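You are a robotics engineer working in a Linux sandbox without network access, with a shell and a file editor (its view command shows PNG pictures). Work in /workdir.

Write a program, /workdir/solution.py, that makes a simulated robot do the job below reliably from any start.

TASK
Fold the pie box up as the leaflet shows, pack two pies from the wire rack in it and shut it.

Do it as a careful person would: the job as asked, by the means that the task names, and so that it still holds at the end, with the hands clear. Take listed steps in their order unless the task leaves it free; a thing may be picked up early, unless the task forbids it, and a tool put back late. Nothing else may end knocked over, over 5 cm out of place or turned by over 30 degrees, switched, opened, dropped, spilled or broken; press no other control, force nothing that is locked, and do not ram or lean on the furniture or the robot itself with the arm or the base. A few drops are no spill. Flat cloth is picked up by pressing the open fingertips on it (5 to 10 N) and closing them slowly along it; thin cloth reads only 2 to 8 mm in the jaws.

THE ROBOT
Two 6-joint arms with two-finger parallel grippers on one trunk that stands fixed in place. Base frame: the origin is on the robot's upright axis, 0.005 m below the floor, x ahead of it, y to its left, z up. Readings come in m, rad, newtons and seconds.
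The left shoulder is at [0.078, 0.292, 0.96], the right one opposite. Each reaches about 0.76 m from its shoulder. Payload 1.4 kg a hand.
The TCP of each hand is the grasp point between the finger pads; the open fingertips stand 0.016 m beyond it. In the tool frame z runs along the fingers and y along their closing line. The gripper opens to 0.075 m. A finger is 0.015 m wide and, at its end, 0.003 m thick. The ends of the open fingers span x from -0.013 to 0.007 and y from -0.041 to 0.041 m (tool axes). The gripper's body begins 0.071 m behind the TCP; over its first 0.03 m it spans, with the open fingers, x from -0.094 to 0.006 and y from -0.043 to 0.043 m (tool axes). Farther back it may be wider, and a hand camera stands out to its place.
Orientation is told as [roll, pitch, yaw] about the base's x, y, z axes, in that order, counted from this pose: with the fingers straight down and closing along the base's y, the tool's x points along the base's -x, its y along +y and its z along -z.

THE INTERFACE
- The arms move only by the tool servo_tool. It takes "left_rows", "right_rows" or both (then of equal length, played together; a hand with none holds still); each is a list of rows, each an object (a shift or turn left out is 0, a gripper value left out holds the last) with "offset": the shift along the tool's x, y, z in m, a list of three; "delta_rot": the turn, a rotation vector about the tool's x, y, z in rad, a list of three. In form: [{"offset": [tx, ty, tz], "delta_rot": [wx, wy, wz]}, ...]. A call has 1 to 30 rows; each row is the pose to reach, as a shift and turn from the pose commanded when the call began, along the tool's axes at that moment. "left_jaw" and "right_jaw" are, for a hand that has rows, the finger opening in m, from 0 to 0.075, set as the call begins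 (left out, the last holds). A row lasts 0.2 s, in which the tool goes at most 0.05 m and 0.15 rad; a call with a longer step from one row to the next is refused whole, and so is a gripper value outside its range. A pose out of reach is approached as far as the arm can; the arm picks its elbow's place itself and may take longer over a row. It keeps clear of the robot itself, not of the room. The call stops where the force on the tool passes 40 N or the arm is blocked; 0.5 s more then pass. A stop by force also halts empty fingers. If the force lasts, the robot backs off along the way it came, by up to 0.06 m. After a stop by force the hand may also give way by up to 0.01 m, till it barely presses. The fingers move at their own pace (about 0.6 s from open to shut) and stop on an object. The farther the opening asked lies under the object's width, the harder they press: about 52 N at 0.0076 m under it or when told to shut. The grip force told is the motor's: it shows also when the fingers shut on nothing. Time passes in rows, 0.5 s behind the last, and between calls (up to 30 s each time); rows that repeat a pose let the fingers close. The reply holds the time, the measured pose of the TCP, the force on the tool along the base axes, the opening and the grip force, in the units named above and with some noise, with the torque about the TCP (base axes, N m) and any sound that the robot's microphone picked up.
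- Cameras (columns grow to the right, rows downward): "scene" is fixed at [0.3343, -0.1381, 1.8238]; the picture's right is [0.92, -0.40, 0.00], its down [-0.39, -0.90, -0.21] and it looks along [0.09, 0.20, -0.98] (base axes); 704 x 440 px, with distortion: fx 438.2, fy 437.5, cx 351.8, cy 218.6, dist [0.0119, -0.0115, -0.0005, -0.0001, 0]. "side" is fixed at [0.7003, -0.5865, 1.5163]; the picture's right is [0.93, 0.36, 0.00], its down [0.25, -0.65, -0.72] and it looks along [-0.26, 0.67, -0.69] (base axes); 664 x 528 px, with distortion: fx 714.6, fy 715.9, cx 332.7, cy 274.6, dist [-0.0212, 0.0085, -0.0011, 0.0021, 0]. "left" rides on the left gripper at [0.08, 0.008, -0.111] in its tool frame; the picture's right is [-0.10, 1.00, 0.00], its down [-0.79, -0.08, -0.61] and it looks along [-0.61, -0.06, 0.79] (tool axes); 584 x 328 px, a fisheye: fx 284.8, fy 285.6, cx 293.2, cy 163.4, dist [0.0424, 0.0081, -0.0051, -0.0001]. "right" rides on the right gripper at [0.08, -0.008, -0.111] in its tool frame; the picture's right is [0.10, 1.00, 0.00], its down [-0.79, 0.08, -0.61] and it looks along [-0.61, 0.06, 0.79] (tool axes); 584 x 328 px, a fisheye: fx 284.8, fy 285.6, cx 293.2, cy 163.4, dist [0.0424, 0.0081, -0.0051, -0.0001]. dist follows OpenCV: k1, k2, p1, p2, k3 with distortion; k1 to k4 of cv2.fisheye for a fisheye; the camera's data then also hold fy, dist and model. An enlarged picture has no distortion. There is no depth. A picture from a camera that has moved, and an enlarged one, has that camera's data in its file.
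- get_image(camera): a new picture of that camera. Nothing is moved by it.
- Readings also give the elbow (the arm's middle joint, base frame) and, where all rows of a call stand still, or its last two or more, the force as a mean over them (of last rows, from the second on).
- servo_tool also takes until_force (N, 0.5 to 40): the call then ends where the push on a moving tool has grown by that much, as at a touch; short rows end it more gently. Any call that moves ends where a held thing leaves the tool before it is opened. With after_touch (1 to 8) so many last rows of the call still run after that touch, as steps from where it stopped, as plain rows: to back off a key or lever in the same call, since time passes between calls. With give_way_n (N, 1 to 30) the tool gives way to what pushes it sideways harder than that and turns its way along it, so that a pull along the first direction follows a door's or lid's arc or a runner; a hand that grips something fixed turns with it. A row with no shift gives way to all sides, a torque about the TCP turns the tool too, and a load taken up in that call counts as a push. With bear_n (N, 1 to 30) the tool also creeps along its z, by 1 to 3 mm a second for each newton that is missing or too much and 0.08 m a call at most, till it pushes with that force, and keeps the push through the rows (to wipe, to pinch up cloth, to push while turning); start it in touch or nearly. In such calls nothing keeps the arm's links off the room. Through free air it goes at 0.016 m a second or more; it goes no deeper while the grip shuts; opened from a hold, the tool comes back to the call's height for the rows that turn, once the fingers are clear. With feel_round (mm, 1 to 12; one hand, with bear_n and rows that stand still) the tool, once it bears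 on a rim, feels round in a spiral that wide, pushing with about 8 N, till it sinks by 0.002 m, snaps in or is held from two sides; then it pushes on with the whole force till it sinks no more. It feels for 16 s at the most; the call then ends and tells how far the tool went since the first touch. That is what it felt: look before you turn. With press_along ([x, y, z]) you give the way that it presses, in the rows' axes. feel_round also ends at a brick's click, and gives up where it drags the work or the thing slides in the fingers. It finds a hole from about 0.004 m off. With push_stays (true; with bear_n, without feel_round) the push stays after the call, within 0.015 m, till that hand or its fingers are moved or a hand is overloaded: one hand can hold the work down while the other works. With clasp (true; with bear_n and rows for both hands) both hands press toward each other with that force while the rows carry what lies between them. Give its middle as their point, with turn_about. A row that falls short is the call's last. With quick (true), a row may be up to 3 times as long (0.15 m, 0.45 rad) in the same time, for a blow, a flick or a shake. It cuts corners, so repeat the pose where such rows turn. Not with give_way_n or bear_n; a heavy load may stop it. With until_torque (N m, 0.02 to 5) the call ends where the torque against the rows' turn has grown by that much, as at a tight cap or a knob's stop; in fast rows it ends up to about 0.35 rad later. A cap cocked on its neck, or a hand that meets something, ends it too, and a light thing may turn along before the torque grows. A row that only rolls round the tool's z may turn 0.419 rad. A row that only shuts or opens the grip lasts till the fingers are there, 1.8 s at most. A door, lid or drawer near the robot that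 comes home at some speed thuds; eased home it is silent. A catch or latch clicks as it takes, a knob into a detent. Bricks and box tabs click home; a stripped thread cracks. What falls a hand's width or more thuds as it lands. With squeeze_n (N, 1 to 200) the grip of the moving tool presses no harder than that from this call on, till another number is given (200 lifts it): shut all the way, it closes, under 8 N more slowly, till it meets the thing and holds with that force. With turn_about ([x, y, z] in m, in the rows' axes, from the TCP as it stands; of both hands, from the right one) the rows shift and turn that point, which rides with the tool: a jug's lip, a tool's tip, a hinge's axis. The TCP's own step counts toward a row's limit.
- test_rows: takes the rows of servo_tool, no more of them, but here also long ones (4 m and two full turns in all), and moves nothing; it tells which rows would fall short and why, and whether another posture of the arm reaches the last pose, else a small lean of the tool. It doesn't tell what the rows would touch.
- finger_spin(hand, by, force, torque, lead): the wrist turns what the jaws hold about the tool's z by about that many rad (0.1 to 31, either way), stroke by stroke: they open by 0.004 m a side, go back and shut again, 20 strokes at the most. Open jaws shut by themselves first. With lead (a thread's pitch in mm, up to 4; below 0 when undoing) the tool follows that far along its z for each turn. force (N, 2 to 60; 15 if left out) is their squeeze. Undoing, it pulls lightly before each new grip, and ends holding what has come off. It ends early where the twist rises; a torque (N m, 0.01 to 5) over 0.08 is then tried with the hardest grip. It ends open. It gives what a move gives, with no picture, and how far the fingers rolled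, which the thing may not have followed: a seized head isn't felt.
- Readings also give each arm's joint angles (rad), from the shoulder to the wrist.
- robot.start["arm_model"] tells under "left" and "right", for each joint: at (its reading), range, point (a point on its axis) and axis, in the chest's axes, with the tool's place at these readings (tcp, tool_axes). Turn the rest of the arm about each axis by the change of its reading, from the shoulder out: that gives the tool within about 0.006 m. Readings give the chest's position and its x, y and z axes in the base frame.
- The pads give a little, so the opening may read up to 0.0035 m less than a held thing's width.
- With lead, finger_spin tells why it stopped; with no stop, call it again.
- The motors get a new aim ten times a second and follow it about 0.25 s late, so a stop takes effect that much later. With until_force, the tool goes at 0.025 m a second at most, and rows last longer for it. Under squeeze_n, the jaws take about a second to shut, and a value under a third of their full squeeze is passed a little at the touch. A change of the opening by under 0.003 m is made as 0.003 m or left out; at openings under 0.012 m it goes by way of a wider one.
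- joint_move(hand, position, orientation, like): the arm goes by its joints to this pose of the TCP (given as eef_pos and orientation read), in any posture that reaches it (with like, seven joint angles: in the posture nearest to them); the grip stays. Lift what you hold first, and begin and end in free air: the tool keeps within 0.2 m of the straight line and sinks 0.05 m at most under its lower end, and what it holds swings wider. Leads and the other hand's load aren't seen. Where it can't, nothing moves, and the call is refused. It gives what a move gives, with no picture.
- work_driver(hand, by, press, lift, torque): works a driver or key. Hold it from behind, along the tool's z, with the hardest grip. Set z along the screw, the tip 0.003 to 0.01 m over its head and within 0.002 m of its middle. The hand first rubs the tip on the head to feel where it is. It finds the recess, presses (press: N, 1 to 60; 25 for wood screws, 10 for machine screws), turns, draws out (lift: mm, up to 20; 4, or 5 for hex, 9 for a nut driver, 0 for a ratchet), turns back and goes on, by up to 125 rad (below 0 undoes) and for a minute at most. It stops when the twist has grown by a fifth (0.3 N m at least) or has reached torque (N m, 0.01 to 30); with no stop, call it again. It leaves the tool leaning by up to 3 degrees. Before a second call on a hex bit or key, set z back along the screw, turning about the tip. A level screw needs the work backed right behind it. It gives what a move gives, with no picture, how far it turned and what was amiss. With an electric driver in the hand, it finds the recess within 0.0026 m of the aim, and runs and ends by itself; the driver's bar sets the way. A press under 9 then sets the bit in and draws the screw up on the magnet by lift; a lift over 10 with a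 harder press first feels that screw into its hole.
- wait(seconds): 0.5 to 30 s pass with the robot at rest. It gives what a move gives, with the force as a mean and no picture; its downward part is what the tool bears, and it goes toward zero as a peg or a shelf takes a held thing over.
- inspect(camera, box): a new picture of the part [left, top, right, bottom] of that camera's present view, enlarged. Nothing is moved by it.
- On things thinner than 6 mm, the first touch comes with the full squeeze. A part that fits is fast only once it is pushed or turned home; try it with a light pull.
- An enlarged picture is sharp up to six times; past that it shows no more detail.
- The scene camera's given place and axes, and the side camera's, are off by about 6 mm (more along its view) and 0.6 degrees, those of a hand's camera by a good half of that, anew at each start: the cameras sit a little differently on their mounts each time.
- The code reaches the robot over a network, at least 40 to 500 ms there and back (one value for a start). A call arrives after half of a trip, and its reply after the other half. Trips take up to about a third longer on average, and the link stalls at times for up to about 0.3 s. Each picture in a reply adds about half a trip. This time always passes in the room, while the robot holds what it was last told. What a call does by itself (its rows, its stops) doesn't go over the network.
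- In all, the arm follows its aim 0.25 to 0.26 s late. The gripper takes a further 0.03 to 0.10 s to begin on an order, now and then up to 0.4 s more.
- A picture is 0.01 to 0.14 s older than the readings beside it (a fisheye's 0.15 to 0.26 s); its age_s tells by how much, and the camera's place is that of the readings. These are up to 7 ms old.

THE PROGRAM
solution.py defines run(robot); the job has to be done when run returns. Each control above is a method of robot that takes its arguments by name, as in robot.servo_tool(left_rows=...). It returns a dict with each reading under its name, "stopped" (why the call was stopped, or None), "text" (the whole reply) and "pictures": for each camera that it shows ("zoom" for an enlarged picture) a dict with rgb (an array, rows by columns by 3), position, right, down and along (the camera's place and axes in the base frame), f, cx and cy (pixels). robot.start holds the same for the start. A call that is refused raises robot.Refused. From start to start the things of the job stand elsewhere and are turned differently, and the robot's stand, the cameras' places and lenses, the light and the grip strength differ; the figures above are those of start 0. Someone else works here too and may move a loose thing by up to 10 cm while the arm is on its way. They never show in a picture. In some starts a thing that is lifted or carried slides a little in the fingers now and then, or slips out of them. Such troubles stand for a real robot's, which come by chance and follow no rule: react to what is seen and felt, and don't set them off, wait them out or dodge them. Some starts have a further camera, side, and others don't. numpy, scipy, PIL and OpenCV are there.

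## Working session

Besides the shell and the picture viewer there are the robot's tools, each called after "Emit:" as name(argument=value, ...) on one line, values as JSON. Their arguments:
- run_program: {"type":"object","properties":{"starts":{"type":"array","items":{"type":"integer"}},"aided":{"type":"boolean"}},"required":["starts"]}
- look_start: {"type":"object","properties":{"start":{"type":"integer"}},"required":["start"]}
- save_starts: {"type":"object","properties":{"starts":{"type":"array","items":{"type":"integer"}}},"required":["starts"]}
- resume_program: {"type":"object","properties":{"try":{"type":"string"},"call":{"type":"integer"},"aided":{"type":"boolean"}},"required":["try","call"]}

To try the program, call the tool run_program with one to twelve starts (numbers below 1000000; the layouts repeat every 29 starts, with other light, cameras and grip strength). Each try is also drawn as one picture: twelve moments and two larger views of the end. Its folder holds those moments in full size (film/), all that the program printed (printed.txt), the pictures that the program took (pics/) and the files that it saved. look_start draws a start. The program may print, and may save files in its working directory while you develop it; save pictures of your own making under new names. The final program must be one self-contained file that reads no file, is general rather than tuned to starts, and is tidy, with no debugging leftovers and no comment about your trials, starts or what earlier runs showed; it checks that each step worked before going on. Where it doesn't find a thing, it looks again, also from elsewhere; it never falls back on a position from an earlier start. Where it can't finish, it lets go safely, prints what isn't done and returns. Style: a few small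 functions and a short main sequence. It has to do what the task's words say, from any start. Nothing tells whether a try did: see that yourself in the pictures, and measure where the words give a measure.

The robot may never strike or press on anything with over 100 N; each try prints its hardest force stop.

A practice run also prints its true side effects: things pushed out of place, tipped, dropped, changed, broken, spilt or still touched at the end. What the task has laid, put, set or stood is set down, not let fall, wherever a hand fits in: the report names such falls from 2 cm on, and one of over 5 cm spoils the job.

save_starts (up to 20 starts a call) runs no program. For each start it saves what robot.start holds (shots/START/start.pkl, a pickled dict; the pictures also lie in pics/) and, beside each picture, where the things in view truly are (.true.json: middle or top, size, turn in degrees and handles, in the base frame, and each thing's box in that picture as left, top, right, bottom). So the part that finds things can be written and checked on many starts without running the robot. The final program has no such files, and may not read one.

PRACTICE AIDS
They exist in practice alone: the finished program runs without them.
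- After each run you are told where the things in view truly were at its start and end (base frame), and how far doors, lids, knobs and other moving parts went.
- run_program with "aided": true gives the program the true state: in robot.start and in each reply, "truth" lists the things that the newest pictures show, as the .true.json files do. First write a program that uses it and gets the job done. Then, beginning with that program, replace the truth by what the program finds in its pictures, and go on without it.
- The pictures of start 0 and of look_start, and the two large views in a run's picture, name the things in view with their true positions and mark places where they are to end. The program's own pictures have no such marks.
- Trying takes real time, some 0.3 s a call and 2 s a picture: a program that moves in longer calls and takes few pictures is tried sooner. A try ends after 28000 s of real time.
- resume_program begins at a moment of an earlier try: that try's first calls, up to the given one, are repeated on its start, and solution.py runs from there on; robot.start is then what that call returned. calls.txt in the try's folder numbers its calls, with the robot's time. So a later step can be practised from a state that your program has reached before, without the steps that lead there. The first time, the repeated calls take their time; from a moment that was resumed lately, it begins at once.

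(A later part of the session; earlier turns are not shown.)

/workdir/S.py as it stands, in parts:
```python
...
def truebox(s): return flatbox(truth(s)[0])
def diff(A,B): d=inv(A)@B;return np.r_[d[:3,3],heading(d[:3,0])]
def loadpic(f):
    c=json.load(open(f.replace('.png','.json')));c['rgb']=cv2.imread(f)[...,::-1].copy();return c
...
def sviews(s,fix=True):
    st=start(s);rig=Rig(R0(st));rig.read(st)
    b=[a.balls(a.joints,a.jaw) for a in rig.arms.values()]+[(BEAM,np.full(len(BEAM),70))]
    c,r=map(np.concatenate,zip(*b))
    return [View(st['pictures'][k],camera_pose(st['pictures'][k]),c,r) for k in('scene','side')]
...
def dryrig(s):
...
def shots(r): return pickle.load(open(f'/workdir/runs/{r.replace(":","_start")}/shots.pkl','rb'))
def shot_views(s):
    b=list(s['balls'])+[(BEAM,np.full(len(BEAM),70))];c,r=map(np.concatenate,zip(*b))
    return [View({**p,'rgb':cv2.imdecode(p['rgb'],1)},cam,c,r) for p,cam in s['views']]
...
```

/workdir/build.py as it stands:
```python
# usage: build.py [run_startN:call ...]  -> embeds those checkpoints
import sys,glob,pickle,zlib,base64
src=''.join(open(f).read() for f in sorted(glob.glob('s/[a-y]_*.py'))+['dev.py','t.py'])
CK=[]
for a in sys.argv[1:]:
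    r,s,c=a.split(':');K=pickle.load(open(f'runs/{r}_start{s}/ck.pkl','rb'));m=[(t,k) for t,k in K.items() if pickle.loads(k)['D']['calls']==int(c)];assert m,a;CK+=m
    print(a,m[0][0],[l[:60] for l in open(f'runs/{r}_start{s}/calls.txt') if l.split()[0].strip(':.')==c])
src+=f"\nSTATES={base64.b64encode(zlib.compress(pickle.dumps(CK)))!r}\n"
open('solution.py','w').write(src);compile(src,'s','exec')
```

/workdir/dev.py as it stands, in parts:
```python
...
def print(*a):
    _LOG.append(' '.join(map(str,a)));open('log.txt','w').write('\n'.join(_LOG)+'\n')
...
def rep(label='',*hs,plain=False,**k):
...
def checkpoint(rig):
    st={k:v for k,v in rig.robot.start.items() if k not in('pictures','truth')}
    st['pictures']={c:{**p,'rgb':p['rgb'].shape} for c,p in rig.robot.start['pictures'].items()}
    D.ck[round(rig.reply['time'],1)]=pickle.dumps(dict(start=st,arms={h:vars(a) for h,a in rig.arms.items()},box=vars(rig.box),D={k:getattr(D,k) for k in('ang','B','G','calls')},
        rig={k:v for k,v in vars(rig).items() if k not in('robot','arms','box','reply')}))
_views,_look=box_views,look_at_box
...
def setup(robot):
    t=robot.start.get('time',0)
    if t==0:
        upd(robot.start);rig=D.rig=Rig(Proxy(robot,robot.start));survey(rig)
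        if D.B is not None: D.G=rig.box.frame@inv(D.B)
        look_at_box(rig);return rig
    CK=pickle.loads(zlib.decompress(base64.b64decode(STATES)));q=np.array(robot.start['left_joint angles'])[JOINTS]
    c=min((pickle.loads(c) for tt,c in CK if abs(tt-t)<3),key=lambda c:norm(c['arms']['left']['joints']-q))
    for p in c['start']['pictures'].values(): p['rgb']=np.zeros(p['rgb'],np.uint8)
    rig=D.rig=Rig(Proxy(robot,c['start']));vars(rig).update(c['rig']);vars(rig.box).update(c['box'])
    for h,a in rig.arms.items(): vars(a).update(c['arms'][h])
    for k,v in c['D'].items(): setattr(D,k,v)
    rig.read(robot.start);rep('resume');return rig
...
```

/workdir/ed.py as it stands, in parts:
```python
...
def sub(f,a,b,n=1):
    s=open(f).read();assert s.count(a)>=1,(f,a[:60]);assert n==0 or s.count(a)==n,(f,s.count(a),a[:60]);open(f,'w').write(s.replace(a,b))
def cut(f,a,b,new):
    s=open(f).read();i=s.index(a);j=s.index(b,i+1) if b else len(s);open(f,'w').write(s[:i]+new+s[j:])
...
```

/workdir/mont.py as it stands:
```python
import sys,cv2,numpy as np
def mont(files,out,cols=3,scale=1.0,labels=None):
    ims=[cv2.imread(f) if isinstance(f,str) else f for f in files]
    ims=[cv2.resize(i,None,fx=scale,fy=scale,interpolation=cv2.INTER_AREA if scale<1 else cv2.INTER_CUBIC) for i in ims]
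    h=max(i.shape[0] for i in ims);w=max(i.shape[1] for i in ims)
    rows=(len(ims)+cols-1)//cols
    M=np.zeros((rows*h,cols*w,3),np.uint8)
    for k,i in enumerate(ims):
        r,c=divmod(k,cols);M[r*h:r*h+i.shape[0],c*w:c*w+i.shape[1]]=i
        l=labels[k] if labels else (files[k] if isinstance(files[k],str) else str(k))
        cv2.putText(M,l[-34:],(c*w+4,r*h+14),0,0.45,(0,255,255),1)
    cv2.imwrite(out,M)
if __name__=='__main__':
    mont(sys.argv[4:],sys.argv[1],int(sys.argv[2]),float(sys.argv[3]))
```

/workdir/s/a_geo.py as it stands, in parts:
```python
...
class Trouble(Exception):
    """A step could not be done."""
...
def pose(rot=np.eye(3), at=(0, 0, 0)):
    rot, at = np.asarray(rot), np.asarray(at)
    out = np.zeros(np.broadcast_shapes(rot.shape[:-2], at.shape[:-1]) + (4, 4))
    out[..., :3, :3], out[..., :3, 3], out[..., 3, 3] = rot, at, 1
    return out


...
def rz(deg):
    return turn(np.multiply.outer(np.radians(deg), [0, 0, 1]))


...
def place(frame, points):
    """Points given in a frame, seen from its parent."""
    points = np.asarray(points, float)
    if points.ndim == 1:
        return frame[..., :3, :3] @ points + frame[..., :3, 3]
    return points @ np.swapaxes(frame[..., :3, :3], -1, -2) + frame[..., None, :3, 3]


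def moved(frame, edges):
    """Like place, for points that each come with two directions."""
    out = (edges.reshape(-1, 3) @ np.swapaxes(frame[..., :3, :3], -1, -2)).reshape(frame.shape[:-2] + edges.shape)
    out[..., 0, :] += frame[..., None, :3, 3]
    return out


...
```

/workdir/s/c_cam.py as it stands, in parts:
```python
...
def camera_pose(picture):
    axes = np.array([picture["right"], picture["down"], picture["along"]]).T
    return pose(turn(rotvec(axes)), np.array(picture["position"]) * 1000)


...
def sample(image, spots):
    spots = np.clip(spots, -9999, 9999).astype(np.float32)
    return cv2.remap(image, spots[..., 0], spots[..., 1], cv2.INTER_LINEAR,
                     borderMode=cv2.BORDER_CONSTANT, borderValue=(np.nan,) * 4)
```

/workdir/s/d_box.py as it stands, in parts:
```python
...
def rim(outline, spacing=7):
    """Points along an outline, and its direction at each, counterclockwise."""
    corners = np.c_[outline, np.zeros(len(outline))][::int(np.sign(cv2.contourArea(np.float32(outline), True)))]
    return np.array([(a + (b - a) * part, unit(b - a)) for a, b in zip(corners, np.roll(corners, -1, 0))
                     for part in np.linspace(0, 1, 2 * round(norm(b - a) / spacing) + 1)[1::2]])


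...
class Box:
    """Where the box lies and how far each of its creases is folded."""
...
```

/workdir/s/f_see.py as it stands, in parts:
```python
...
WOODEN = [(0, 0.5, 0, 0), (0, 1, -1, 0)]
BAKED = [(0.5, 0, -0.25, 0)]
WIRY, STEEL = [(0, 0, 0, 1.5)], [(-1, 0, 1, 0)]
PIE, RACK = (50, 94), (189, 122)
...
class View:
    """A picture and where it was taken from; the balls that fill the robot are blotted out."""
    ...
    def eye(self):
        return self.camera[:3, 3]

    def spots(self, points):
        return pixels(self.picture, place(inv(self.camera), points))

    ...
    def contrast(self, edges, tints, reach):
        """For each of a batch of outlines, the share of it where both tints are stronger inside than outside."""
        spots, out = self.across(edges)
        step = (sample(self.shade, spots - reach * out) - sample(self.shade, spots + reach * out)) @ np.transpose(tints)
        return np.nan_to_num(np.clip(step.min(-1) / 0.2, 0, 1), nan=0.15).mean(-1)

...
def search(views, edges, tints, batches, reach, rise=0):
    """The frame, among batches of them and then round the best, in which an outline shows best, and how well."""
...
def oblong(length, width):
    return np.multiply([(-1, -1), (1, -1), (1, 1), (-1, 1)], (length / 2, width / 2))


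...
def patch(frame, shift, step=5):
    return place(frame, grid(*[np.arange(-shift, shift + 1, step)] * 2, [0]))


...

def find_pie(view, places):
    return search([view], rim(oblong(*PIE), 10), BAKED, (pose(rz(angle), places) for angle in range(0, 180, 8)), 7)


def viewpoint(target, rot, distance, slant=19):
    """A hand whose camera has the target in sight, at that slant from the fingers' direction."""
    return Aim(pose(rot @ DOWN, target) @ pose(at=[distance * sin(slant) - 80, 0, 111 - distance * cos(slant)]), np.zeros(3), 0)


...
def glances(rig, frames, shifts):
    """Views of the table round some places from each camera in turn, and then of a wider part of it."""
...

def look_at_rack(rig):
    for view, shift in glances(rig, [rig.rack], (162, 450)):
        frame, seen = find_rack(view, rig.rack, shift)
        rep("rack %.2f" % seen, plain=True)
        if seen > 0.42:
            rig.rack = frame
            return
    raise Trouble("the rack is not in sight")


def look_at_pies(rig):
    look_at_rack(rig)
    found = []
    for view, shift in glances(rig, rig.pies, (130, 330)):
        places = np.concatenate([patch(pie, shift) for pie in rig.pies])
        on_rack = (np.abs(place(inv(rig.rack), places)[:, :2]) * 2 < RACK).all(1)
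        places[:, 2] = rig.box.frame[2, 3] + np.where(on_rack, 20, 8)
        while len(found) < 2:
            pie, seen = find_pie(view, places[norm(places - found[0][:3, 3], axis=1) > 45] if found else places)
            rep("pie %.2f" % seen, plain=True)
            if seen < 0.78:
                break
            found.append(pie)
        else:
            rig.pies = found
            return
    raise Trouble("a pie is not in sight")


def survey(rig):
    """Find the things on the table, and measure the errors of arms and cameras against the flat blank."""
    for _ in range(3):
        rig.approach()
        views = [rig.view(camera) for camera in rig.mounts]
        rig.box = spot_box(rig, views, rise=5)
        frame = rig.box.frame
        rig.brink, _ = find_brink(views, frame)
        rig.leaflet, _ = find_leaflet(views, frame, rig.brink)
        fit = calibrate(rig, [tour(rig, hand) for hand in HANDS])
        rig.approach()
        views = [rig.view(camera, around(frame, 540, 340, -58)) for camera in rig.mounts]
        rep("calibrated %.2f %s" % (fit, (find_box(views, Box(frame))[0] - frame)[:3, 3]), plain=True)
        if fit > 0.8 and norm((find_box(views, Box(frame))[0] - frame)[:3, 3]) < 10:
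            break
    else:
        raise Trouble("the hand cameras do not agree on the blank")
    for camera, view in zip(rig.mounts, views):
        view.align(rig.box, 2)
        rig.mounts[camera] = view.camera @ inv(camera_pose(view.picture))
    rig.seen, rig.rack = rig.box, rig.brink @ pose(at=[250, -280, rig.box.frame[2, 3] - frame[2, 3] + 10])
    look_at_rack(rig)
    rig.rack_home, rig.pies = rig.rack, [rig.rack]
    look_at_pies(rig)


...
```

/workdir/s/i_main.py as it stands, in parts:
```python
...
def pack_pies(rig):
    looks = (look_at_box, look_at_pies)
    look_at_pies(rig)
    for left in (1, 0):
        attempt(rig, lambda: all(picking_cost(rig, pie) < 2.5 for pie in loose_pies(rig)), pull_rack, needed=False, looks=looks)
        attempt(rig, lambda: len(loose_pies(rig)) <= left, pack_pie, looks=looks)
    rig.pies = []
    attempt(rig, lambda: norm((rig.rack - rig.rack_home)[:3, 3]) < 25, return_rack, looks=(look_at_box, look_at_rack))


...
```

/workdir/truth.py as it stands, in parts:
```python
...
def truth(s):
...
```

View /workdir/v/a.jpg

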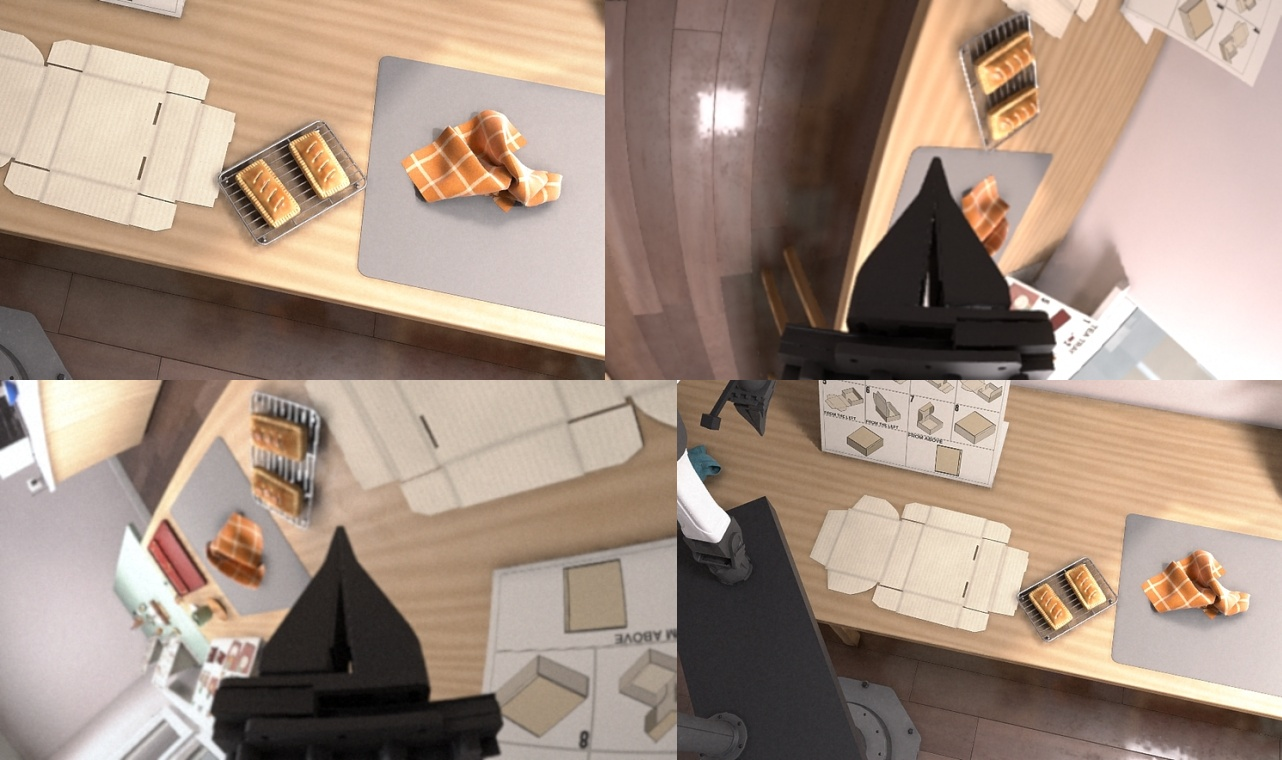

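```bash
cd /workdir && cat truth.py; cat > pie_ev.py <<'E'
from S import *
import itertools
cases=[]
for s in range(0,40):
    T,pies=truth(s);F=truebox(s)
    for v,c in zip(sviews(s),'sd'):
        if c=='s' or s%3==0: cases.append((f'{s}{c}',v,[np.r_[np.array(p['centre'][:2])*1000,F[2,3]+20] for p in pies]))
for s in (12,31,34,42,53,55):
    T,pies=truth(s%29);F=truebox(s%29)
    fs=sorted(glob.glob(f'runs/065_start{s}/pics/*zoom.png'))
    P=[np.r_[np.array(p['centre'][:2])*1000,F[2,3]+20] for p in pies]
    f=fs[-3 if s!=53 else -2];p=loadpic(f)
    cases.append((f'z{s}',View(p,camera_pose(p),np.zeros((0,3)),[]),P))
V={'old':[(0.5,0,-0.25,0)],'b':[(0.8,0,-0.5,0)],'c':[(1,0,-0.75,0)],'d':[(0.8,0,-0.8,0)],'e':[(1.2,-0.5,-0.45,0)]}
R={k:[] for k in V}
for n,v,P in cases[int(sys.argv[1])::2]:
    for k,t in V.items():
        f=lambda places:search([v],rim(oblong(*PIE),10),t,(pose(rz(a),places) for a in range(0,180,8)),7)
        tr=[f(patch(pose(at=p),40 if n[0]=='z' else 25)) for p in P]
        pl=patch(pose(at=P[0]),250,7)
        for fr,_ in tr: pl=pl[norm(pl-fr[:3,3],axis=1)>60]
        R[k].append((n,min(t[1] for t in tr),f(pl)[1]))
for k,r in R.items():
    print(k,'true',[(n,round(a,2)) for n,a,b in sorted(r,key=lambda x:x[1])[:4]],'false',[(n,round(b,2)) for n,a,b in sorted(r,key=lambda x:-x[2])[:4]])
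E
(python3 pie_ev.py 0 & python3 pie_ev.py 1; wait) | sed 's/np.float[0-9]*//g'
```

```text
import json,pickle,numpy as np
def truth(s):
    T={};pies=[]
    for c in ['scene','side','left','right']:
        try: t=json.load(open(f'shots/{s}/pics/000_{c}.true.json'))['things']
        except: continue
        for x in t:
            if x['name']=='pie':
                if x['centre'] not in [p['centre'] for p in pies]: pies.append(x)
            else: T[x['name']]=x
    return T,pies
def start(s): return pickle.load(open(f'shots/{s}/start.pkl','rb'))
if __name__=='__main__':
  names=set()
  for s in range(40):
    T,pies=truth(s)
    names|=set(T)
    b=T['pie box'];f=T.get('pie box lid',T.get('pie box back wall'))
    d=-(np.array(f['centre'])-b['centre'])
    st=start(s)
    print(s,b['centre'],'front %.0f'%np.degrees(np.arctan2(d[1],d[0])),[(p['centre'][:2],p['yaw']) for p in pies],len(T),st['pictures']['scene']['position'],st['pictures']['scene']['f'],st['pictures'].get('side',{}).get('position'),st['left_eef_pos'],st['right_eef_pos'])
  print(names)
old true [('22s', (0.16)), ('1s', (0.18)), ('21s', (0.34)), ('12s', (0.35))] false [('z12', (0.72)), ('31s', (0.65)), ('16s', (0.62)), ('z34', (0.59))]
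b true [('22s', (0.17)), ('1s', (0.18)), ('12s', (0.43)), ('21s', (0.47))] false [('z12', (0.92)), ('31s', (0.88)), ('16s', (0.87)), ('z34', (0.83))]
c true [('22s', (0.18)), ('1s', (0.23)), ('12s', (0.45)), ('36s', (0.53))] false [('z12', (0.97)), ('16s', (0.96)), ('6s', (0.96)), ('7s', (0.94))]
d true [('1s', (0.22)), ('22s', (0.23)), ('12s', (0.46)), ('36s', (0.46))] false [('31s', (0.99)), ('16s', (0.98)), ('6s', (0.98)), ('z12', (0.98))]
e true [('22s', (0.17)), ('1s', (0.2)), ('12s', (0.43)), ('21s', (0.5))] false [('z12', (0.96)), ('31s', (0.96)), ('6s', (0.95)), ('16s', (0.93))]
old true [('12d', (0.18)), ('5s', (0.27)), ('8s', (0.35)), ('21d', (0.36))] false [('23s', (0.56)), ('14s', (0.56)), ('38s', (0.55)), ('17s', (0.53))]
b true [('12d', (0.23)), ('15d', (0.44)), ('5s', (0.45)), ('8s', (0.46))] false [('z31', (0.83)), ('14s', (0.82)), ('5s', (0.82)), ('23s', (0.78))]
c true [('12d', (0.28)), ('15d', (0.45)), ('8s', (0.49)), ('5s', (0.59))] false [('5s', (0.95)), ('14s', (0.92)), ('35s', (0.91)), ('z31', (0.88))]
d true [('12d', (0.28)), ('15d', (0.35)), ('8s', (0.41)), ('3d', (0.49))] false [('5s', (0.96)), ('35s', (0.93)), ('14s', (0.93)), ('z31', (0.91))]
e true [('12d', (0.25)), ('15d', (0.44)), ('8s', (0.48)), ('5s', (0.53))] false [('5s', (0.94)), ('14s', (0.9)), ('35s', (0.88)), ('z31', (0.87))]
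```

```bash
cd /workdir && ls runs/060_start1/pics | tail -12; ls runs/060_start1 runs/060_start1/film; grep -l "^set c" runs/*/log.txt; grep -n "^set c\|^pie\|^ck" runs/060_start1/log.txt | tail -8
```

```text
935_left.json
935_left.png
936_right.json
936_right.png
992_zoom.json
992_zoom.png
993_zoom.json
993_zoom.png
995_left.json
995_left.png
996_right.json
996_right.png
runs/060_start1:
calls.txt
ck.pkl
film
film.png
log.txt
pics
printed.txt
shots.pkl
snaps.jpg
solution.py

runs/060_start1/film:
00_0s.png
01_73s.png
02_124s.png
03_195s.png
04_315s.png
05_489s.png
06_681s.png
07_936s.png
08_1155s.png
09_1447s.png
10_1689s.png
11_1975s.png
runs/060_start1/log.txt
270:pie 4.1 c817 [0 0 0] -0/0 | |e[0 -1 1] w42 P[0 0 0]
271:set c821 [0 0 0] -0/0 | |e[2 1 2] w42 P[0 0 -1]
277:pie 4.1 c840 [0 0 0] -0/0 | |e[0 1 1] w43 P[0 0 0]
278:set c843 [0 0 0] -0/0 | |e[-1 1 3] w43 P[0 0 -1]
```

```bash
cd /workdir && cat > pie_ev.py <<'E'
from S import *
cases=[]
for s in range(0,40):
    T,pies=truth(s);F=truebox(s)
    for v,c in zip(sviews(s),'sd'):
        P=[np.r_[np.array(p['centre'][:2])*1000,F[2,3]+20] for p in pies]
        ok=not np.isnan(sample(v.shade,v.spots(np.concatenate([patch(pose(at=p),60,15) for p in P])))).any()
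        if ok and (c=='s' or s%3==0): cases.append((f'{s}{c}',v,P))
for s in (12,31,34,42,53,55):
    T,pies=truth(s%29);F=truebox(s%29)
    fs=sorted(glob.glob(f'runs/065_start{s}/pics/*zoom.png'))
    P=[np.r_[np.array(p['centre'][:2])*1000,F[2,3]+20] for p in pies]
    f=fs[-3 if s!=53 else -2];p=loadpic(f)
    cases.append((f'z{s}',View(p,camera_pose(p),np.zeros((0,3)),[]),P))
for sh in shots('060:1'):
    if 843<sh['call']<900:
        for i,v in enumerate(shot_views(sh)): cases.append((f'zb{sh["call"]}{i}',v,[place(sh['true'][0],[-5,y,9.5]) for y in(33,-33)]))
V={'old':[(0.5,0,-0.25,0)],'m':[(0.65,0,-0.38,0)],'b':[(0.8,0,-0.5,0)]}
R={}
E=rim(oblong(*PIE),10)
for n,v,P in cases[int(sys.argv[1])::2]:
    for k,t in V.items():
        def f(places):
            fr,sc=search([v],E,t,(pose(rz(a),places) for a in range(0,180,8)),7)
            c=[v.contrast(moved(fr[None],E),t,r)[0] for r in (2.3,5,8)]
            return fr,np.array([sc,np.mean(c),min(c)])
        tr=[f(patch(pose(at=p),40 if n[0]=='z' and n[1]!='b' else 20)) for p in P]
        pl=patch(pose(at=P[0]),350 if n[1]=='b' else 250,7)
        for fr,_ in tr: pl=pl[norm(pl-fr[:3,3],axis=1)>60]
        fa=f(pl)[1]
        for j in range(3): R.setdefault((k,j),[]).append((n,min(t[1][j] for t in tr),fa[j]))
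for k,r in R.items():
    print(k,'true',[(n,round(a,2)) for n,a,b in sorted(r,key=lambda x:x[1])[:5]],'false',[(n,round(b,2)) for n,a,b in sorted(r,key=lambda x:-x[2])[:4]],[(n,round(a,2),round(b,2)) for n,a,b in r if n[1]=='b'])
E
(python3 pie_ev.py 0 >v/0.txt & python3 pie_ev.py 1 >v/1.txt; wait); cat v/0.txt v/1.txt | sed "s/np.float[0-9]*//g; s/[(),']//g"
```

```text
old 0 true [zb8752 0.34 9d 0.36 15s 0.39 11s 0.41 20s 0.45] false [z12 0.72 31s 0.65 z34 0.59 33s 0.57] [zb8520 0.93 0.3 zb8522 0.49 0.3 zb8750 0.95 0.28 zb8752 0.34 0.3]
old 1 true [zb8752 0.44 9d 0.53 15s 0.56 zb8522 0.65 20s 0.66] false [z12 0.74 33s 0.69 31s 0.67 4s 0.65] [zb8520 0.92 0.19 zb8522 0.65 0.42 zb8750 0.93 0.3 zb8752 0.44 0.43]
old 2 true [zb8752 0.34 9d 0.36 15s 0.38 11s 0.4 20s 0.44] false [z12 0.71 31s 0.63 z34 0.59 33s 0.56] [zb8520 0.91 0.13 zb8522 0.49 0.29 zb8750 0.9 0.28 zb8752 0.34 0.29]
m 0 true [zb8752 0.37 9d 0.44 15s 0.45 11s 0.49 20s 0.5] false [z12 0.85 31s 0.78 6s 0.73 z34 0.73] [zb8520 0.99 0.35 zb8522 0.58 0.33 zb8750 1.0 0.22 zb8752 0.37 0.34]
m 1 true [zb8752 0.47 15s 0.64 9d 0.65 zb8522 0.7 20s 0.73] false [z12 0.82 33s 0.8 6s 0.77 31s 0.77] [zb8520 0.99 0.25 zb8522 0.7 0.44 zb8750 1.0 0.18 zb8752 0.47 0.45]
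m 2 true [zb8752 0.37 9d 0.43 15s 0.45 11s 0.49 20s 0.49] false [6s 0.72 z12 0.72 7s 0.69 31s 0.68] [zb8520 0.99 0.2 zb8522 0.57 0.33 zb8750 1.0 0.14 zb8752 0.37 0.34]
b 0 true [zb8752 0.39 9d 0.53 15s 0.55 20s 0.58 11s 0.62] false [z12 0.92 31s 0.88 z34 0.83 7s 0.8] [zb8520 1.0 0.39 zb8522 0.66 0.4 zb8750 1.0 0.28 zb8752 0.39 0.41]
b 1 true [zb8752 0.49 15s 0.71 zb8522 0.75 9d 0.75 20s 0.79] false [33s 0.88 31s 0.86 z12 0.85 4s 0.84] [zb8520 1.0 0.31 zb8522 0.75 0.49 zb8750 1.0 0.24 zb8752 0.49 0.5]
b 2 true [zb8752 0.39 9d 0.52 15s 0.54 20s 0.57 11s 0.61] false [33s 0.78 31s 0.76 23s 0.75 7s 0.75] [zb8520 1.0 0.27 zb8522 0.65 0.39 zb8750 1.0 0.17 zb8752 0.39 0.4]
old 0 true [zb8751 0.25 5s 0.27 21d 0.36 zb8521 0.4 zb8523 0.41] false [16s 0.62 z42 0.53 9s 0.53 34s 0.51] [zb8521 0.4 0.47 zb8523 0.41 0.46 zb8751 0.25 0.44 zb8753 0.42 0.46]
old 1 true [zb8751 0.25 zb8521 0.39 5s 0.39 zb8523 0.54 zb8753 0.56] false [16s 0.65 z42 0.62 9s 0.61 34s 0.6] [zb8521 0.39 0.41 zb8523 0.54 0.54 zb8751 0.25 0.4 zb8753 0.56 0.53]
old 2 true [zb8751 0.23 5s 0.27 21d 0.35 zb8521 0.38 zb8523 0.41] false [16s 0.61 z42 0.53 9s 0.52 34s 0.51] [zb8521 0.38 0.36 zb8523 0.41 0.46 zb8751 0.23 0.37 zb8753 0.42 0.46]
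m 0 true [zb8751 0.31 5s 0.35 zb8521 0.41 21d 0.46 zb8523 0.52] false [16s 0.77 z31 0.76 5s 0.7 9s 0.68] [zb8521 0.41 0.48 zb8523 0.52 0.53 zb8751 0.31 0.49 zb8753 0.54 0.54]
m 1 true [zb8751 0.3 zb8521 0.34 5s 0.45 zb8523 0.63 zb8753 0.64] false [16s 0.77 z42 0.72 10s 0.72 5s 0.71] [zb8521 0.34 0.47 zb8523 0.63 0.59 zb8751 0.3 0.45 zb8753 0.64 0.6]
m 2 true [zb8751 0.28 zb8521 0.3 5s 0.34 21d 0.46 zb8523 0.51] false [16s 0.69 9s 0.67 10s 0.66 34s 0.66] [zb8521 0.3 0.46 zb8523 0.51 0.53 zb8751 0.28 0.42 zb8753 0.53 0.53]
b 0 true [zb8751 0.33 zb8521 0.44 5s 0.45 21d 0.58 zb8523 0.62] false [16s 0.87 z31 0.83 5s 0.82 10s 0.77] [zb8521 0.44 0.52 zb8523 0.62 0.61 zb8751 0.33 0.5 zb8753 0.63 0.61]
b 1 true [zb8751 0.32 zb8521 0.38 5s 0.52 zb8753 0.68 zb8523 0.68] false [16s 0.84 13s 0.83 10s 0.81 25s 0.8] [zb8521 0.38 0.48 zb8523 0.68 0.64 zb8751 0.32 0.47 zb8753 0.68 0.64]
b 2 true [zb8751 0.3 zb8521 0.35 5s 0.44 21d 0.57 zb8523 0.61] false [10s 0.76 16s 0.76 25s 0.72 13s 0.72] [zb8521 0.35 0.45 zb8523 0.61 0.61 zb8751 0.3 0.45 zb8753 0.62 0.61]
```

```bash
cd /workdir && cat > q.py <<'E'
from S import *
ims=[]
for s,c in [(5,0),(15,0),(11,0),(20,0),(9,1),(21,1),(31,0),(16,0)]:
    T,pies=truth(s);F=truebox(s);v=sviews(s)[c]
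    P=[np.r_[np.array(p['centre'][:2])*1000,F[2,3]+20] for p in pies]
    m=v.spots(np.mean(P,0));k=300/(v.picture['f']*300/norm(P[0]-v.eye()))
    M=np.array([[k,0,150-k*m[0]],[0,k,150-k*m[1]]]);im=cv2.warpAffine(v.picture['rgb'][...,::-1],M,(300,300),flags=cv2.INTER_CUBIC)
    for p in P:
        fr,sc=find_pie(v,patch(pose(at=p),30));print(s,c,round(sc,2),end='; ')
        for q in v.spots(moved(fr[None],rim(oblong(*PIE),20))[0,:,0]): cv2.circle(im,np.int32(M@[*q,1]),1,(255,0,0),-1)
    ims.append(im)
cv2.imwrite('v/a.jpg',np.vstack([np.hstack(ims[:4]),np.hstack(ims[4:])]))
E
python3 q.py
```

```text
5 0 0.33; 5 0 0.27; 15 0 0.39; 15 0 0.4; 11 0 0.43; 11 0 0.41; 20 0 0.58; 20 0 0.45; 9 1 0.44; 9 1 0.36; 21 1 0.36; 21 1 0.5; 31 0 0.85; 31 0 0.82; 16 0 0.71; 16 0 0.78; 
```

View /workdir/v/a.jpg

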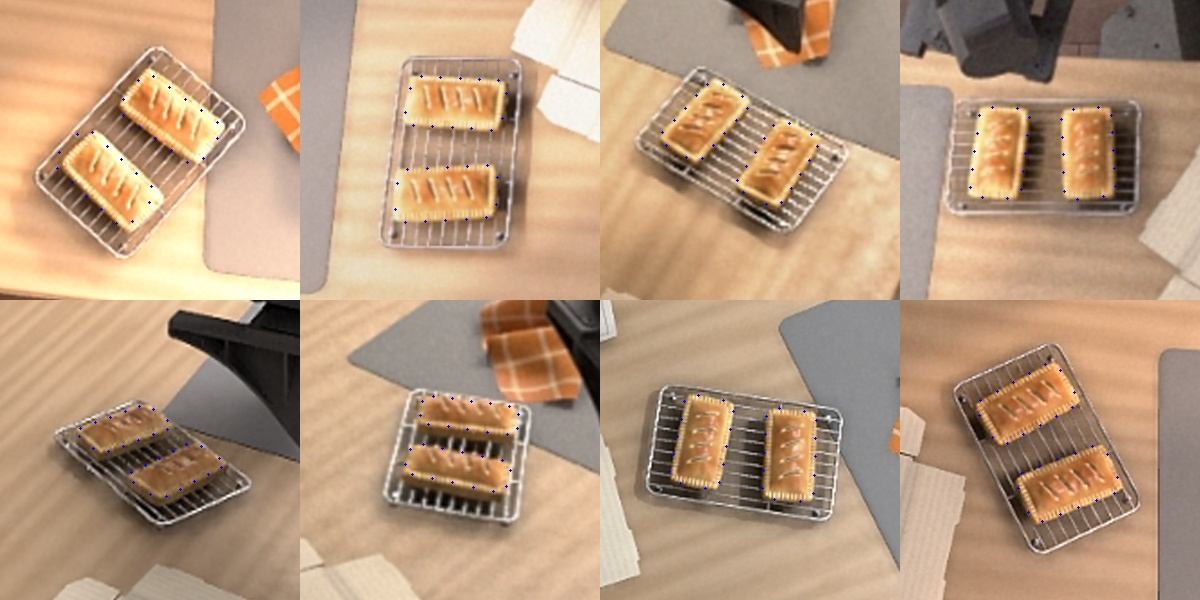

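```bash
cd /workdir && sed -i "s/^V=.*/V={'g':[(0,0.6,-0.4,0)],'rg':[(0.3,0.35,-0.38,0)],'rg2':[(0.35,0.45,-0.42,0)]}/; s/for j in range(3): R/for j in range(2): R/" pie_ev.py && (python3 pie_ev.py 0 >v/0.txt & python3 pie_ev.py 1 >v/1.txt; wait); cat v/0.txt v/1.txt | sed "s/np.float[0-9]*//g; s/[(),']//g"
```

```text
g 0 true [zb8752 0.24 9d 0.26 zb8522 0.38 11s 0.4 15s 0.46] false [z12 0.58 31s 0.43 33s 0.42 z34 0.42] [zb8520 0.78 0.23 zb8522 0.38 0.29 zb8750 0.79 0.24 zb8752 0.24 0.26]
g 1 true [zb8752 0.37 9d 0.42 zb8522 0.53 11s 0.63 15s 0.65] false [z12 0.64 33s 0.59 31s 0.55 z34 0.52] [zb8520 0.74 0.25 zb8522 0.53 0.36 zb8750 0.74 0.29 zb8752 0.37 0.35]
rg 0 true [zb8752 0.35 9d 0.37 11s 0.48 15s 0.5 zb8522 0.52] false [z12 0.72 31s 0.63 33s 0.58 z34 0.58] [zb8520 0.94 0.32 zb8522 0.52 0.3 zb8750 0.97 0.22 zb8752 0.35 0.31]
rg 1 true [zb8752 0.45 9d 0.52 zb8522 0.66 15s 0.7 11s 0.74] false [z12 0.74 33s 0.69 31s 0.66 4s 0.64] [zb8520 0.93 0.19 zb8522 0.66 0.42 zb8750 0.94 0.15 zb8752 0.45 0.43]
rg2 0 true [zb8752 0.44 9d 0.48 11s 0.65 15s 0.66 zb8522 0.66] false [z12 0.74 31s 0.65 33s 0.64 z34 0.59] [zb8520 0.98 0.37 zb8522 0.66 0.43 zb8750 0.99 0.4 zb8752 0.44 0.4]
rg2 1 true [zb8752 0.5 9d 0.56 zb8522 0.73 15s 0.82 11s 0.85] false [z12 0.75 33s 0.73 31s 0.67 4s 0.67] [zb8520 0.97 0.2 zb8522 0.73 0.48 zb8750 0.97 0.43 zb8752 0.5 0.47]
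g 0 true [zb8751 0.22 21d 0.27 zb8521 0.29 zb8523 0.3 zb8753 0.31] false [z31 0.57 z42 0.47 z55 0.43 16s 0.4] [zb8521 0.29 0.38 zb8523 0.3 0.38 zb8751 0.22 0.27 zb8753 0.31 0.39]
g 1 true [zb8751 0.21 zb8521 0.3 zb8523 0.38 zb8753 0.39 21d 0.43] false [z31 0.61 z42 0.54 16s 0.51 9s 0.49] [zb8521 0.3 0.4 zb8523 0.38 0.44 zb8751 0.21 0.33 zb8753 0.39 0.43]
rg 0 true [zb8751 0.3 21d 0.36 zb8521 0.39 5s 0.39 zb8523 0.42] false [16s 0.59 z42 0.53 9s 0.51 34s 0.5] [zb8521 0.39 0.48 zb8523 0.42 0.45 zb8751 0.3 0.47 zb8753 0.43 0.45]
rg 1 true [zb8751 0.31 zb8521 0.38 zb8523 0.54 5s 0.55 zb8753 0.56] false [16s 0.64 z42 0.61 9s 0.61 27s 0.59] [zb8521 0.38 0.41 zb8523 0.54 0.52 zb8751 0.31 0.41 zb8753 0.56 0.53]
rg2 0 true [zb8751 0.34 zb8521 0.42 21d 0.47 zb8523 0.52 zb8753 0.53] false [16s 0.61 9s 0.57 21d 0.56 z42 0.56] [zb8521 0.42 0.52 zb8523 0.52 0.42 zb8751 0.34 0.51 zb8753 0.53 0.42]
rg2 1 true [zb8751 0.31 zb8521 0.4 zb8523 0.6 zb8753 0.62 5s 0.7] false [21d 0.68 z42 0.65 16s 0.65 9s 0.63] [zb8521 0.4 0.48 zb8523 0.6 0.5 zb8751 0.31 0.48 zb8753 0.62 0.5]
```

```bash
cd /workdir && cat ed.py && cat > e1.py <<'E'
from ed import *
sub(F,"BAKED = [(0.5, 0, -0.25, 0)]","BAKED = [(0.35, 0.45, -0.42, 0)]")
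cut(F,"def find_pie(","def viewpoint(",'''def find_pie(view, places):
    edges = rim(oblong(*PIE), 10)
    frame, seen = search([view], edges, BAKED, (pose(rz(angle), places) for angle in range(0, 180, 8)), 7)
    return frame, (seen + 2 * view.contrast(moved(frame[None], edges), BAKED, 6)[0]) / 3


''')
cut(F,"def look_at_pies(","def survey(",'''def next_pie(rig, view, places, found):
    """Another pie at one of these places, or None. Off the rack and the box, it takes a better likeness."""
    places = places[np.all([norm((places - pie[:3, 3])[:, :2], axis=1) > 45 for pie in [pose(), *found]], 0)]
    on_rack, in_box = ((np.abs(place(inv(frame), places)[:, :2]) * 2 < size).all(1)
                       for frame, size in ((rig.rack, RACK), (rig.box.frame, (100, 130))))
    places[:, 2] = rig.box.frame[2, 3] + np.where(on_rack, 20, 8)
    for chosen, least in ((on_rack | in_box, 0.56), (~on_rack, 0.8)):
        pie, seen = find_pie(view, places[chosen]) if chosen.any() else (None, 0)
        rep("pie %.2f" % seen, plain=True)
        if seen > least:
            return pie


def look_at_pies(rig):
    look_at_rack(rig)
    found = []
    for view, shift in glances(rig, [rig.rack, *rig.pies], (130, 330)):
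        places = np.concatenate([patch(frame, shift) for frame in (rig.rack, *rig.pies)])
        while (pie := next_pie(rig, view, places, found)) is not None:
            found.append(pie)
            if len(found) == 2:
                rig.pies = found
                return
    raise Trouble("a pie is not in sight")


''')
sub(F,'''    rig.rack_home, rig.pies = rig.rack, [rig.rack]
    look_at_pies(rig)''','''    look_at_pies(rig)
    rig.rack_home = rig.rack''')
sub(F,'''    look_at_rack(rig)
    look_at_pies(rig)
    rig.rack_home''','''    look_at_pies(rig)
    rig.rack_home''')
sub('dev.py',"box=vars(rig.box),D=","box=vars(rig.box),seen=vars(rig.seen),D=")
sub('dev.py',"('robot','arms','box','reply')","('robot','arms','box','reply','seen')")
sub('dev.py',"vars(rig.box).update(c['box'])","vars(rig.box).update(c['box']);rig.seen=Box(c['seen']['frame'],c['seen']['angles'])")
E
python3 e1.py && python3 build.py && cat s/d_box.py | sed -n 1,140p; python3 --version
```

```text
# tiny editing helpers (dev only)
def sub(f,a,b,n=1):
    s=open(f).read();assert s.count(a)>=1,(f,a[:60]);assert n==0 or s.count(a)==n,(f,s.count(a),a[:60]);open(f,'w').write(s.replace(a,b))
def cut(f,a,b,new):
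    s=open(f).read();i=s.index(a);j=s.index(b,i+1) if b else len(s);open(f,'w').write(s[:i]+new+s[j:])
A,B,C,D,E,F,G,H,I=['s/'+n+'.py' for n in 'a_geo b_arm c_cam d_box e_rig f_see g_fold h_pies i_main'.split()]
# ---------------------------------------------------------------- the box

# The blank in its own frame: x toward the front wall, z up from the middle of the card's thickness.
Panel = namedtuple("Panel", "parent hinge outward outline")
CARD = 1.6      # half of the card's thickness
SIDES = ("left side", "right side")
EARS = ("left front ear", "right front ear", "left back ear", "right back ear")
FRONT = ("front wall", "wall top", "inner wall")
LID = ("back wall", "lid", "flap", "left wing", "right wing")
WINGS = LID[3:]


def blank():
    def band(start, end, width, end_width=None):
        return [(start, -width), (end, -(end_width or width)), (end, end_width or width), (start, width)]
    side = [(-66, 81.5), (66, 81.5), (66, 132.3), (-66, 132.3)]
    ear = [(65.7, 84.5), (124.5, 84.5), (124.5, 120.5), (104.7, 130.3), (65.7, 130.3)]
    wing = [(-240.8, 77), (-225.3, 119.8), (-173.8, 119.8), (-145, 102), (-135.9, 94.5), (-129, 85), (-127.2, 77)]
    panels = {"base": Panel(None, (0, 0), 0, band(-69, 69, 81.5)),
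              "front wall": Panel("base", (69, 0), 0, band(69, 120, 82.7)),
              "wall top": Panel("front wall", (120, 0), 0, band(120, 126.5, 79)),
              "inner wall": Panel("wall top", (126.5, 0), 0, band(126.5, 173.8, 79, 76)),
              "back wall": Panel("base", (-69, 0), 180, band(-69, -120.2, 81.5)),
              "lid": Panel("back wall", (-120.2, 0), 180, band(-120.2, -248, 77)),
              "flap": Panel("lid", (-248, 0), 180, band(-248, -291, 72.3, 60.4))}
    for name, y in (("left", -1), ("right", 1)):
        panels[name + " side"] = Panel("base", (0, 81.5 * y), 90 * y, np.multiply(side, [1, y]))
        panels[name + " wing"] = Panel("lid", (-199, 77 * y), 90 * y, np.multiply(wing, [1, y]))
        for end, x in (("front", 1), ("back", -1)):
            panels[f"{name} {end} ear"] = Panel(name + " side", (65.7 * x, 107 * y), 90 - 90 * x, np.multiply(ear, [x, y]))
    return panels


def rim(outline, spacing=7):
    """Points along an outline, and its direction at each, counterclockwise."""
    corners = np.c_[outline, np.zeros(len(outline))][::int(np.sign(cv2.contourArea(np.float32(outline), True)))]
    return np.array([(a + (b - a) * part, unit(b - a)) for a, b in zip(corners, np.roll(corners, -1, 0))
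                     for part in np.linspace(0, 1, 2 * round(norm(b - a) / spacing) + 1)[1::2]])


def panel_edges(name):
    """Points on the rim of a panel's faces, each with the crease that has to be folded to make it an edge, if any."""
    for point, along in rim(PANELS[name].outline):
        out = np.cross(along, [0, 0, 1])
        joined = [one for one, panel in PANELS.items()
                  if cv2.pointPolygonTest(np.float32(panel.outline), (point + 1.5 * out)[:2], False) >= 0]
        if not joined:
            yield from (((point + [0, 0, face * CARD], along * face, [0, 0, face]), None) for face in (1, -1))
        else:
            yield (point + out - [0, 0, CARD], -along, [0, 0, -1]), name if joined[0] == PANELS[name].parent else joined[0]


PANELS = blank()
EDGES = {name: np.array([edge for edge, _ in panel_edges(name)]) for name in PANELS}
CREASES = np.array([crease for name in PANELS for _, crease in panel_edges(name)])


def solid(frame, corners):
    """The upright block round points of a frame: the way into its own frame, and its half sizes."""
    low, high = np.min(corners, 0), np.max(corners, 0)
    return inv(frame @ pose(at=(low + high) / 2)), (high - low) / 2


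def clearance(centres, radii, solids):
    """Least gap between a set of balls and the blocks."""
    gaps = []
    for inward, half in solids:
        beyond = np.abs(place(inward, centres)) - half
        gaps.append((norm(np.maximum(beyond, 0), axis=-1) + np.minimum(beyond.max(-1), 0) - radii).min(-1))
    return np.min(gaps, 0)


class Box:
    """Where the box lies and how far each of its creases is folded."""

    def __init__(self, frame, angles={}):
        self.frame = frame
        self.angles = {**dict.fromkeys(PANELS, 0.0), **angles}

    def folded(self, angles, part=1):
        """The same box with some creases taken that part of the way to new angles."""
        return Box(self.frame, {name: now + part * (angles.get(name, now) - now) for name, now in self.angles.items()})

    def hinge(self, name):
        """A frame on the panel's crease: x along the unfolded panel, z toward the side it folds to."""
        panel = PANELS[name]
        return self.panel(panel.parent) @ pose(rz(panel.outward), [*panel.hinge, 0])

    def panel(self, name):
        """Takes the panel's points from the flat blank to where they are."""
        if name == "base":
            return self.frame
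        panel = PANELS[name]
        return self.hinge(name) @ pose(ry(-self.angles[name])) @ inv(pose(rz(panel.outward), [*panel.hinge, 0]))

    def length(self, name):
        panel = PANELS[name]
        return (np.subtract(panel.outline, panel.hinge) @ [cos(panel.outward), sin(panel.outward)]).max()

    def holds(self, pie):
        """Whether a pie lies inside, along one of the sides."""
        (_, along, _, x), (*_, y) = (inv(self.frame) @ pie)[:2]
        return abs(along) > 0.95 and abs(x + 5) < 14 and abs(abs(y) - 35) < 14

    def corners(self, name, z=CARD):
        return place(self.panel(name), [(x, y, z) for x, y in PANELS[name].outline])

    def solids(self, but=()):
        return [solid(self.panel(name), [(x, y, z) for x, y in panel.outline for z in (-CARD, CARD)])
                for name, panel in PANELS.items() if name not in but]

    def edges(self):
        """Points on the edges, each with the edge's direction and the normal of its face."""
        parts = [moved(self.panel(name), edge) for name, edge in EDGES.items()]
        batch = np.broadcast_shapes(*(part.shape[:-3] for part in parts))
        return np.concatenate([np.broadcast_to(part, batch + part.shape[-3:]) for part in parts], -3)

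    def shown(self, eye, among=slice(None)):
        """Which edge points face an eye, with their face or their cut, and are hidden by no panel."""
        points, along, normals = np.moveaxis(self.edges()[..., among, :, :], -2, 0)
        sight, cut = unit(eye - points), np.equal(CREASES[among], None)
        sharp = np.isin(CREASES[among], [name for name, angle in self.angles.items() if np.max(angle) > 45])
        shown = (cut | sharp) & ((sight * normals).sum(-1) > 0) | cut & ((sight * np.cross(along, normals)).sum(-1) > 0.6)
        for inward, half in self.solids():
            near, far = place(inward, points), place(inward, eye[None])
            part = near[..., 2:] / (near[..., 2:] - far[..., 2:] + 1e-9)
            shown = shown & ((part[..., 0] < 0) | (np.abs(near + part * (far - near)) > half).any(-1))
        return shown

    def outline(self, eye=(0, 0, 2000)):
        """The edge points that show from there, in the box's own frame."""
        return moved(inv(self.frame), self.edges()[self.shown(np.array(eye))])


Python 3.13.15
```

```bash
cd /workdir && cat > q.py <<'E'
from S import *
def rep(*a,**k): print(a[0],end='; ')
import S;S.rep=rep
rig=dryrig(24);p=loadpic('runs/065_start53/pics/177_zoom.png');v=View(p,camera_pose(p),np.zeros((0,3)),[])
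f=[];pl=patch(rig.rack,130)
for i in range(3):
    t=time.time();x=next_pie(rig,v,pl,f);print(None if x is None else [diff(q,x) for q in rig.pies],time.time()-t)
    if x is not None: f.append(x)
E
python3 q.py
```

```text
pie 0.97; [array([ -22.93,   -2.95,    0.  , -179.04]), array([  65.8 ,   -1.8 ,    0.  , -172.04])] 0.12427854537963867
pie 0.92; [array([-112.65,    4.03,    0.  ,  172.96]), array([-24.12,  -5.8 ,   0.  , 179.96])] 0.09056401252746582
pie 0.48; pie 0.43; None 0.40096020698547363
```

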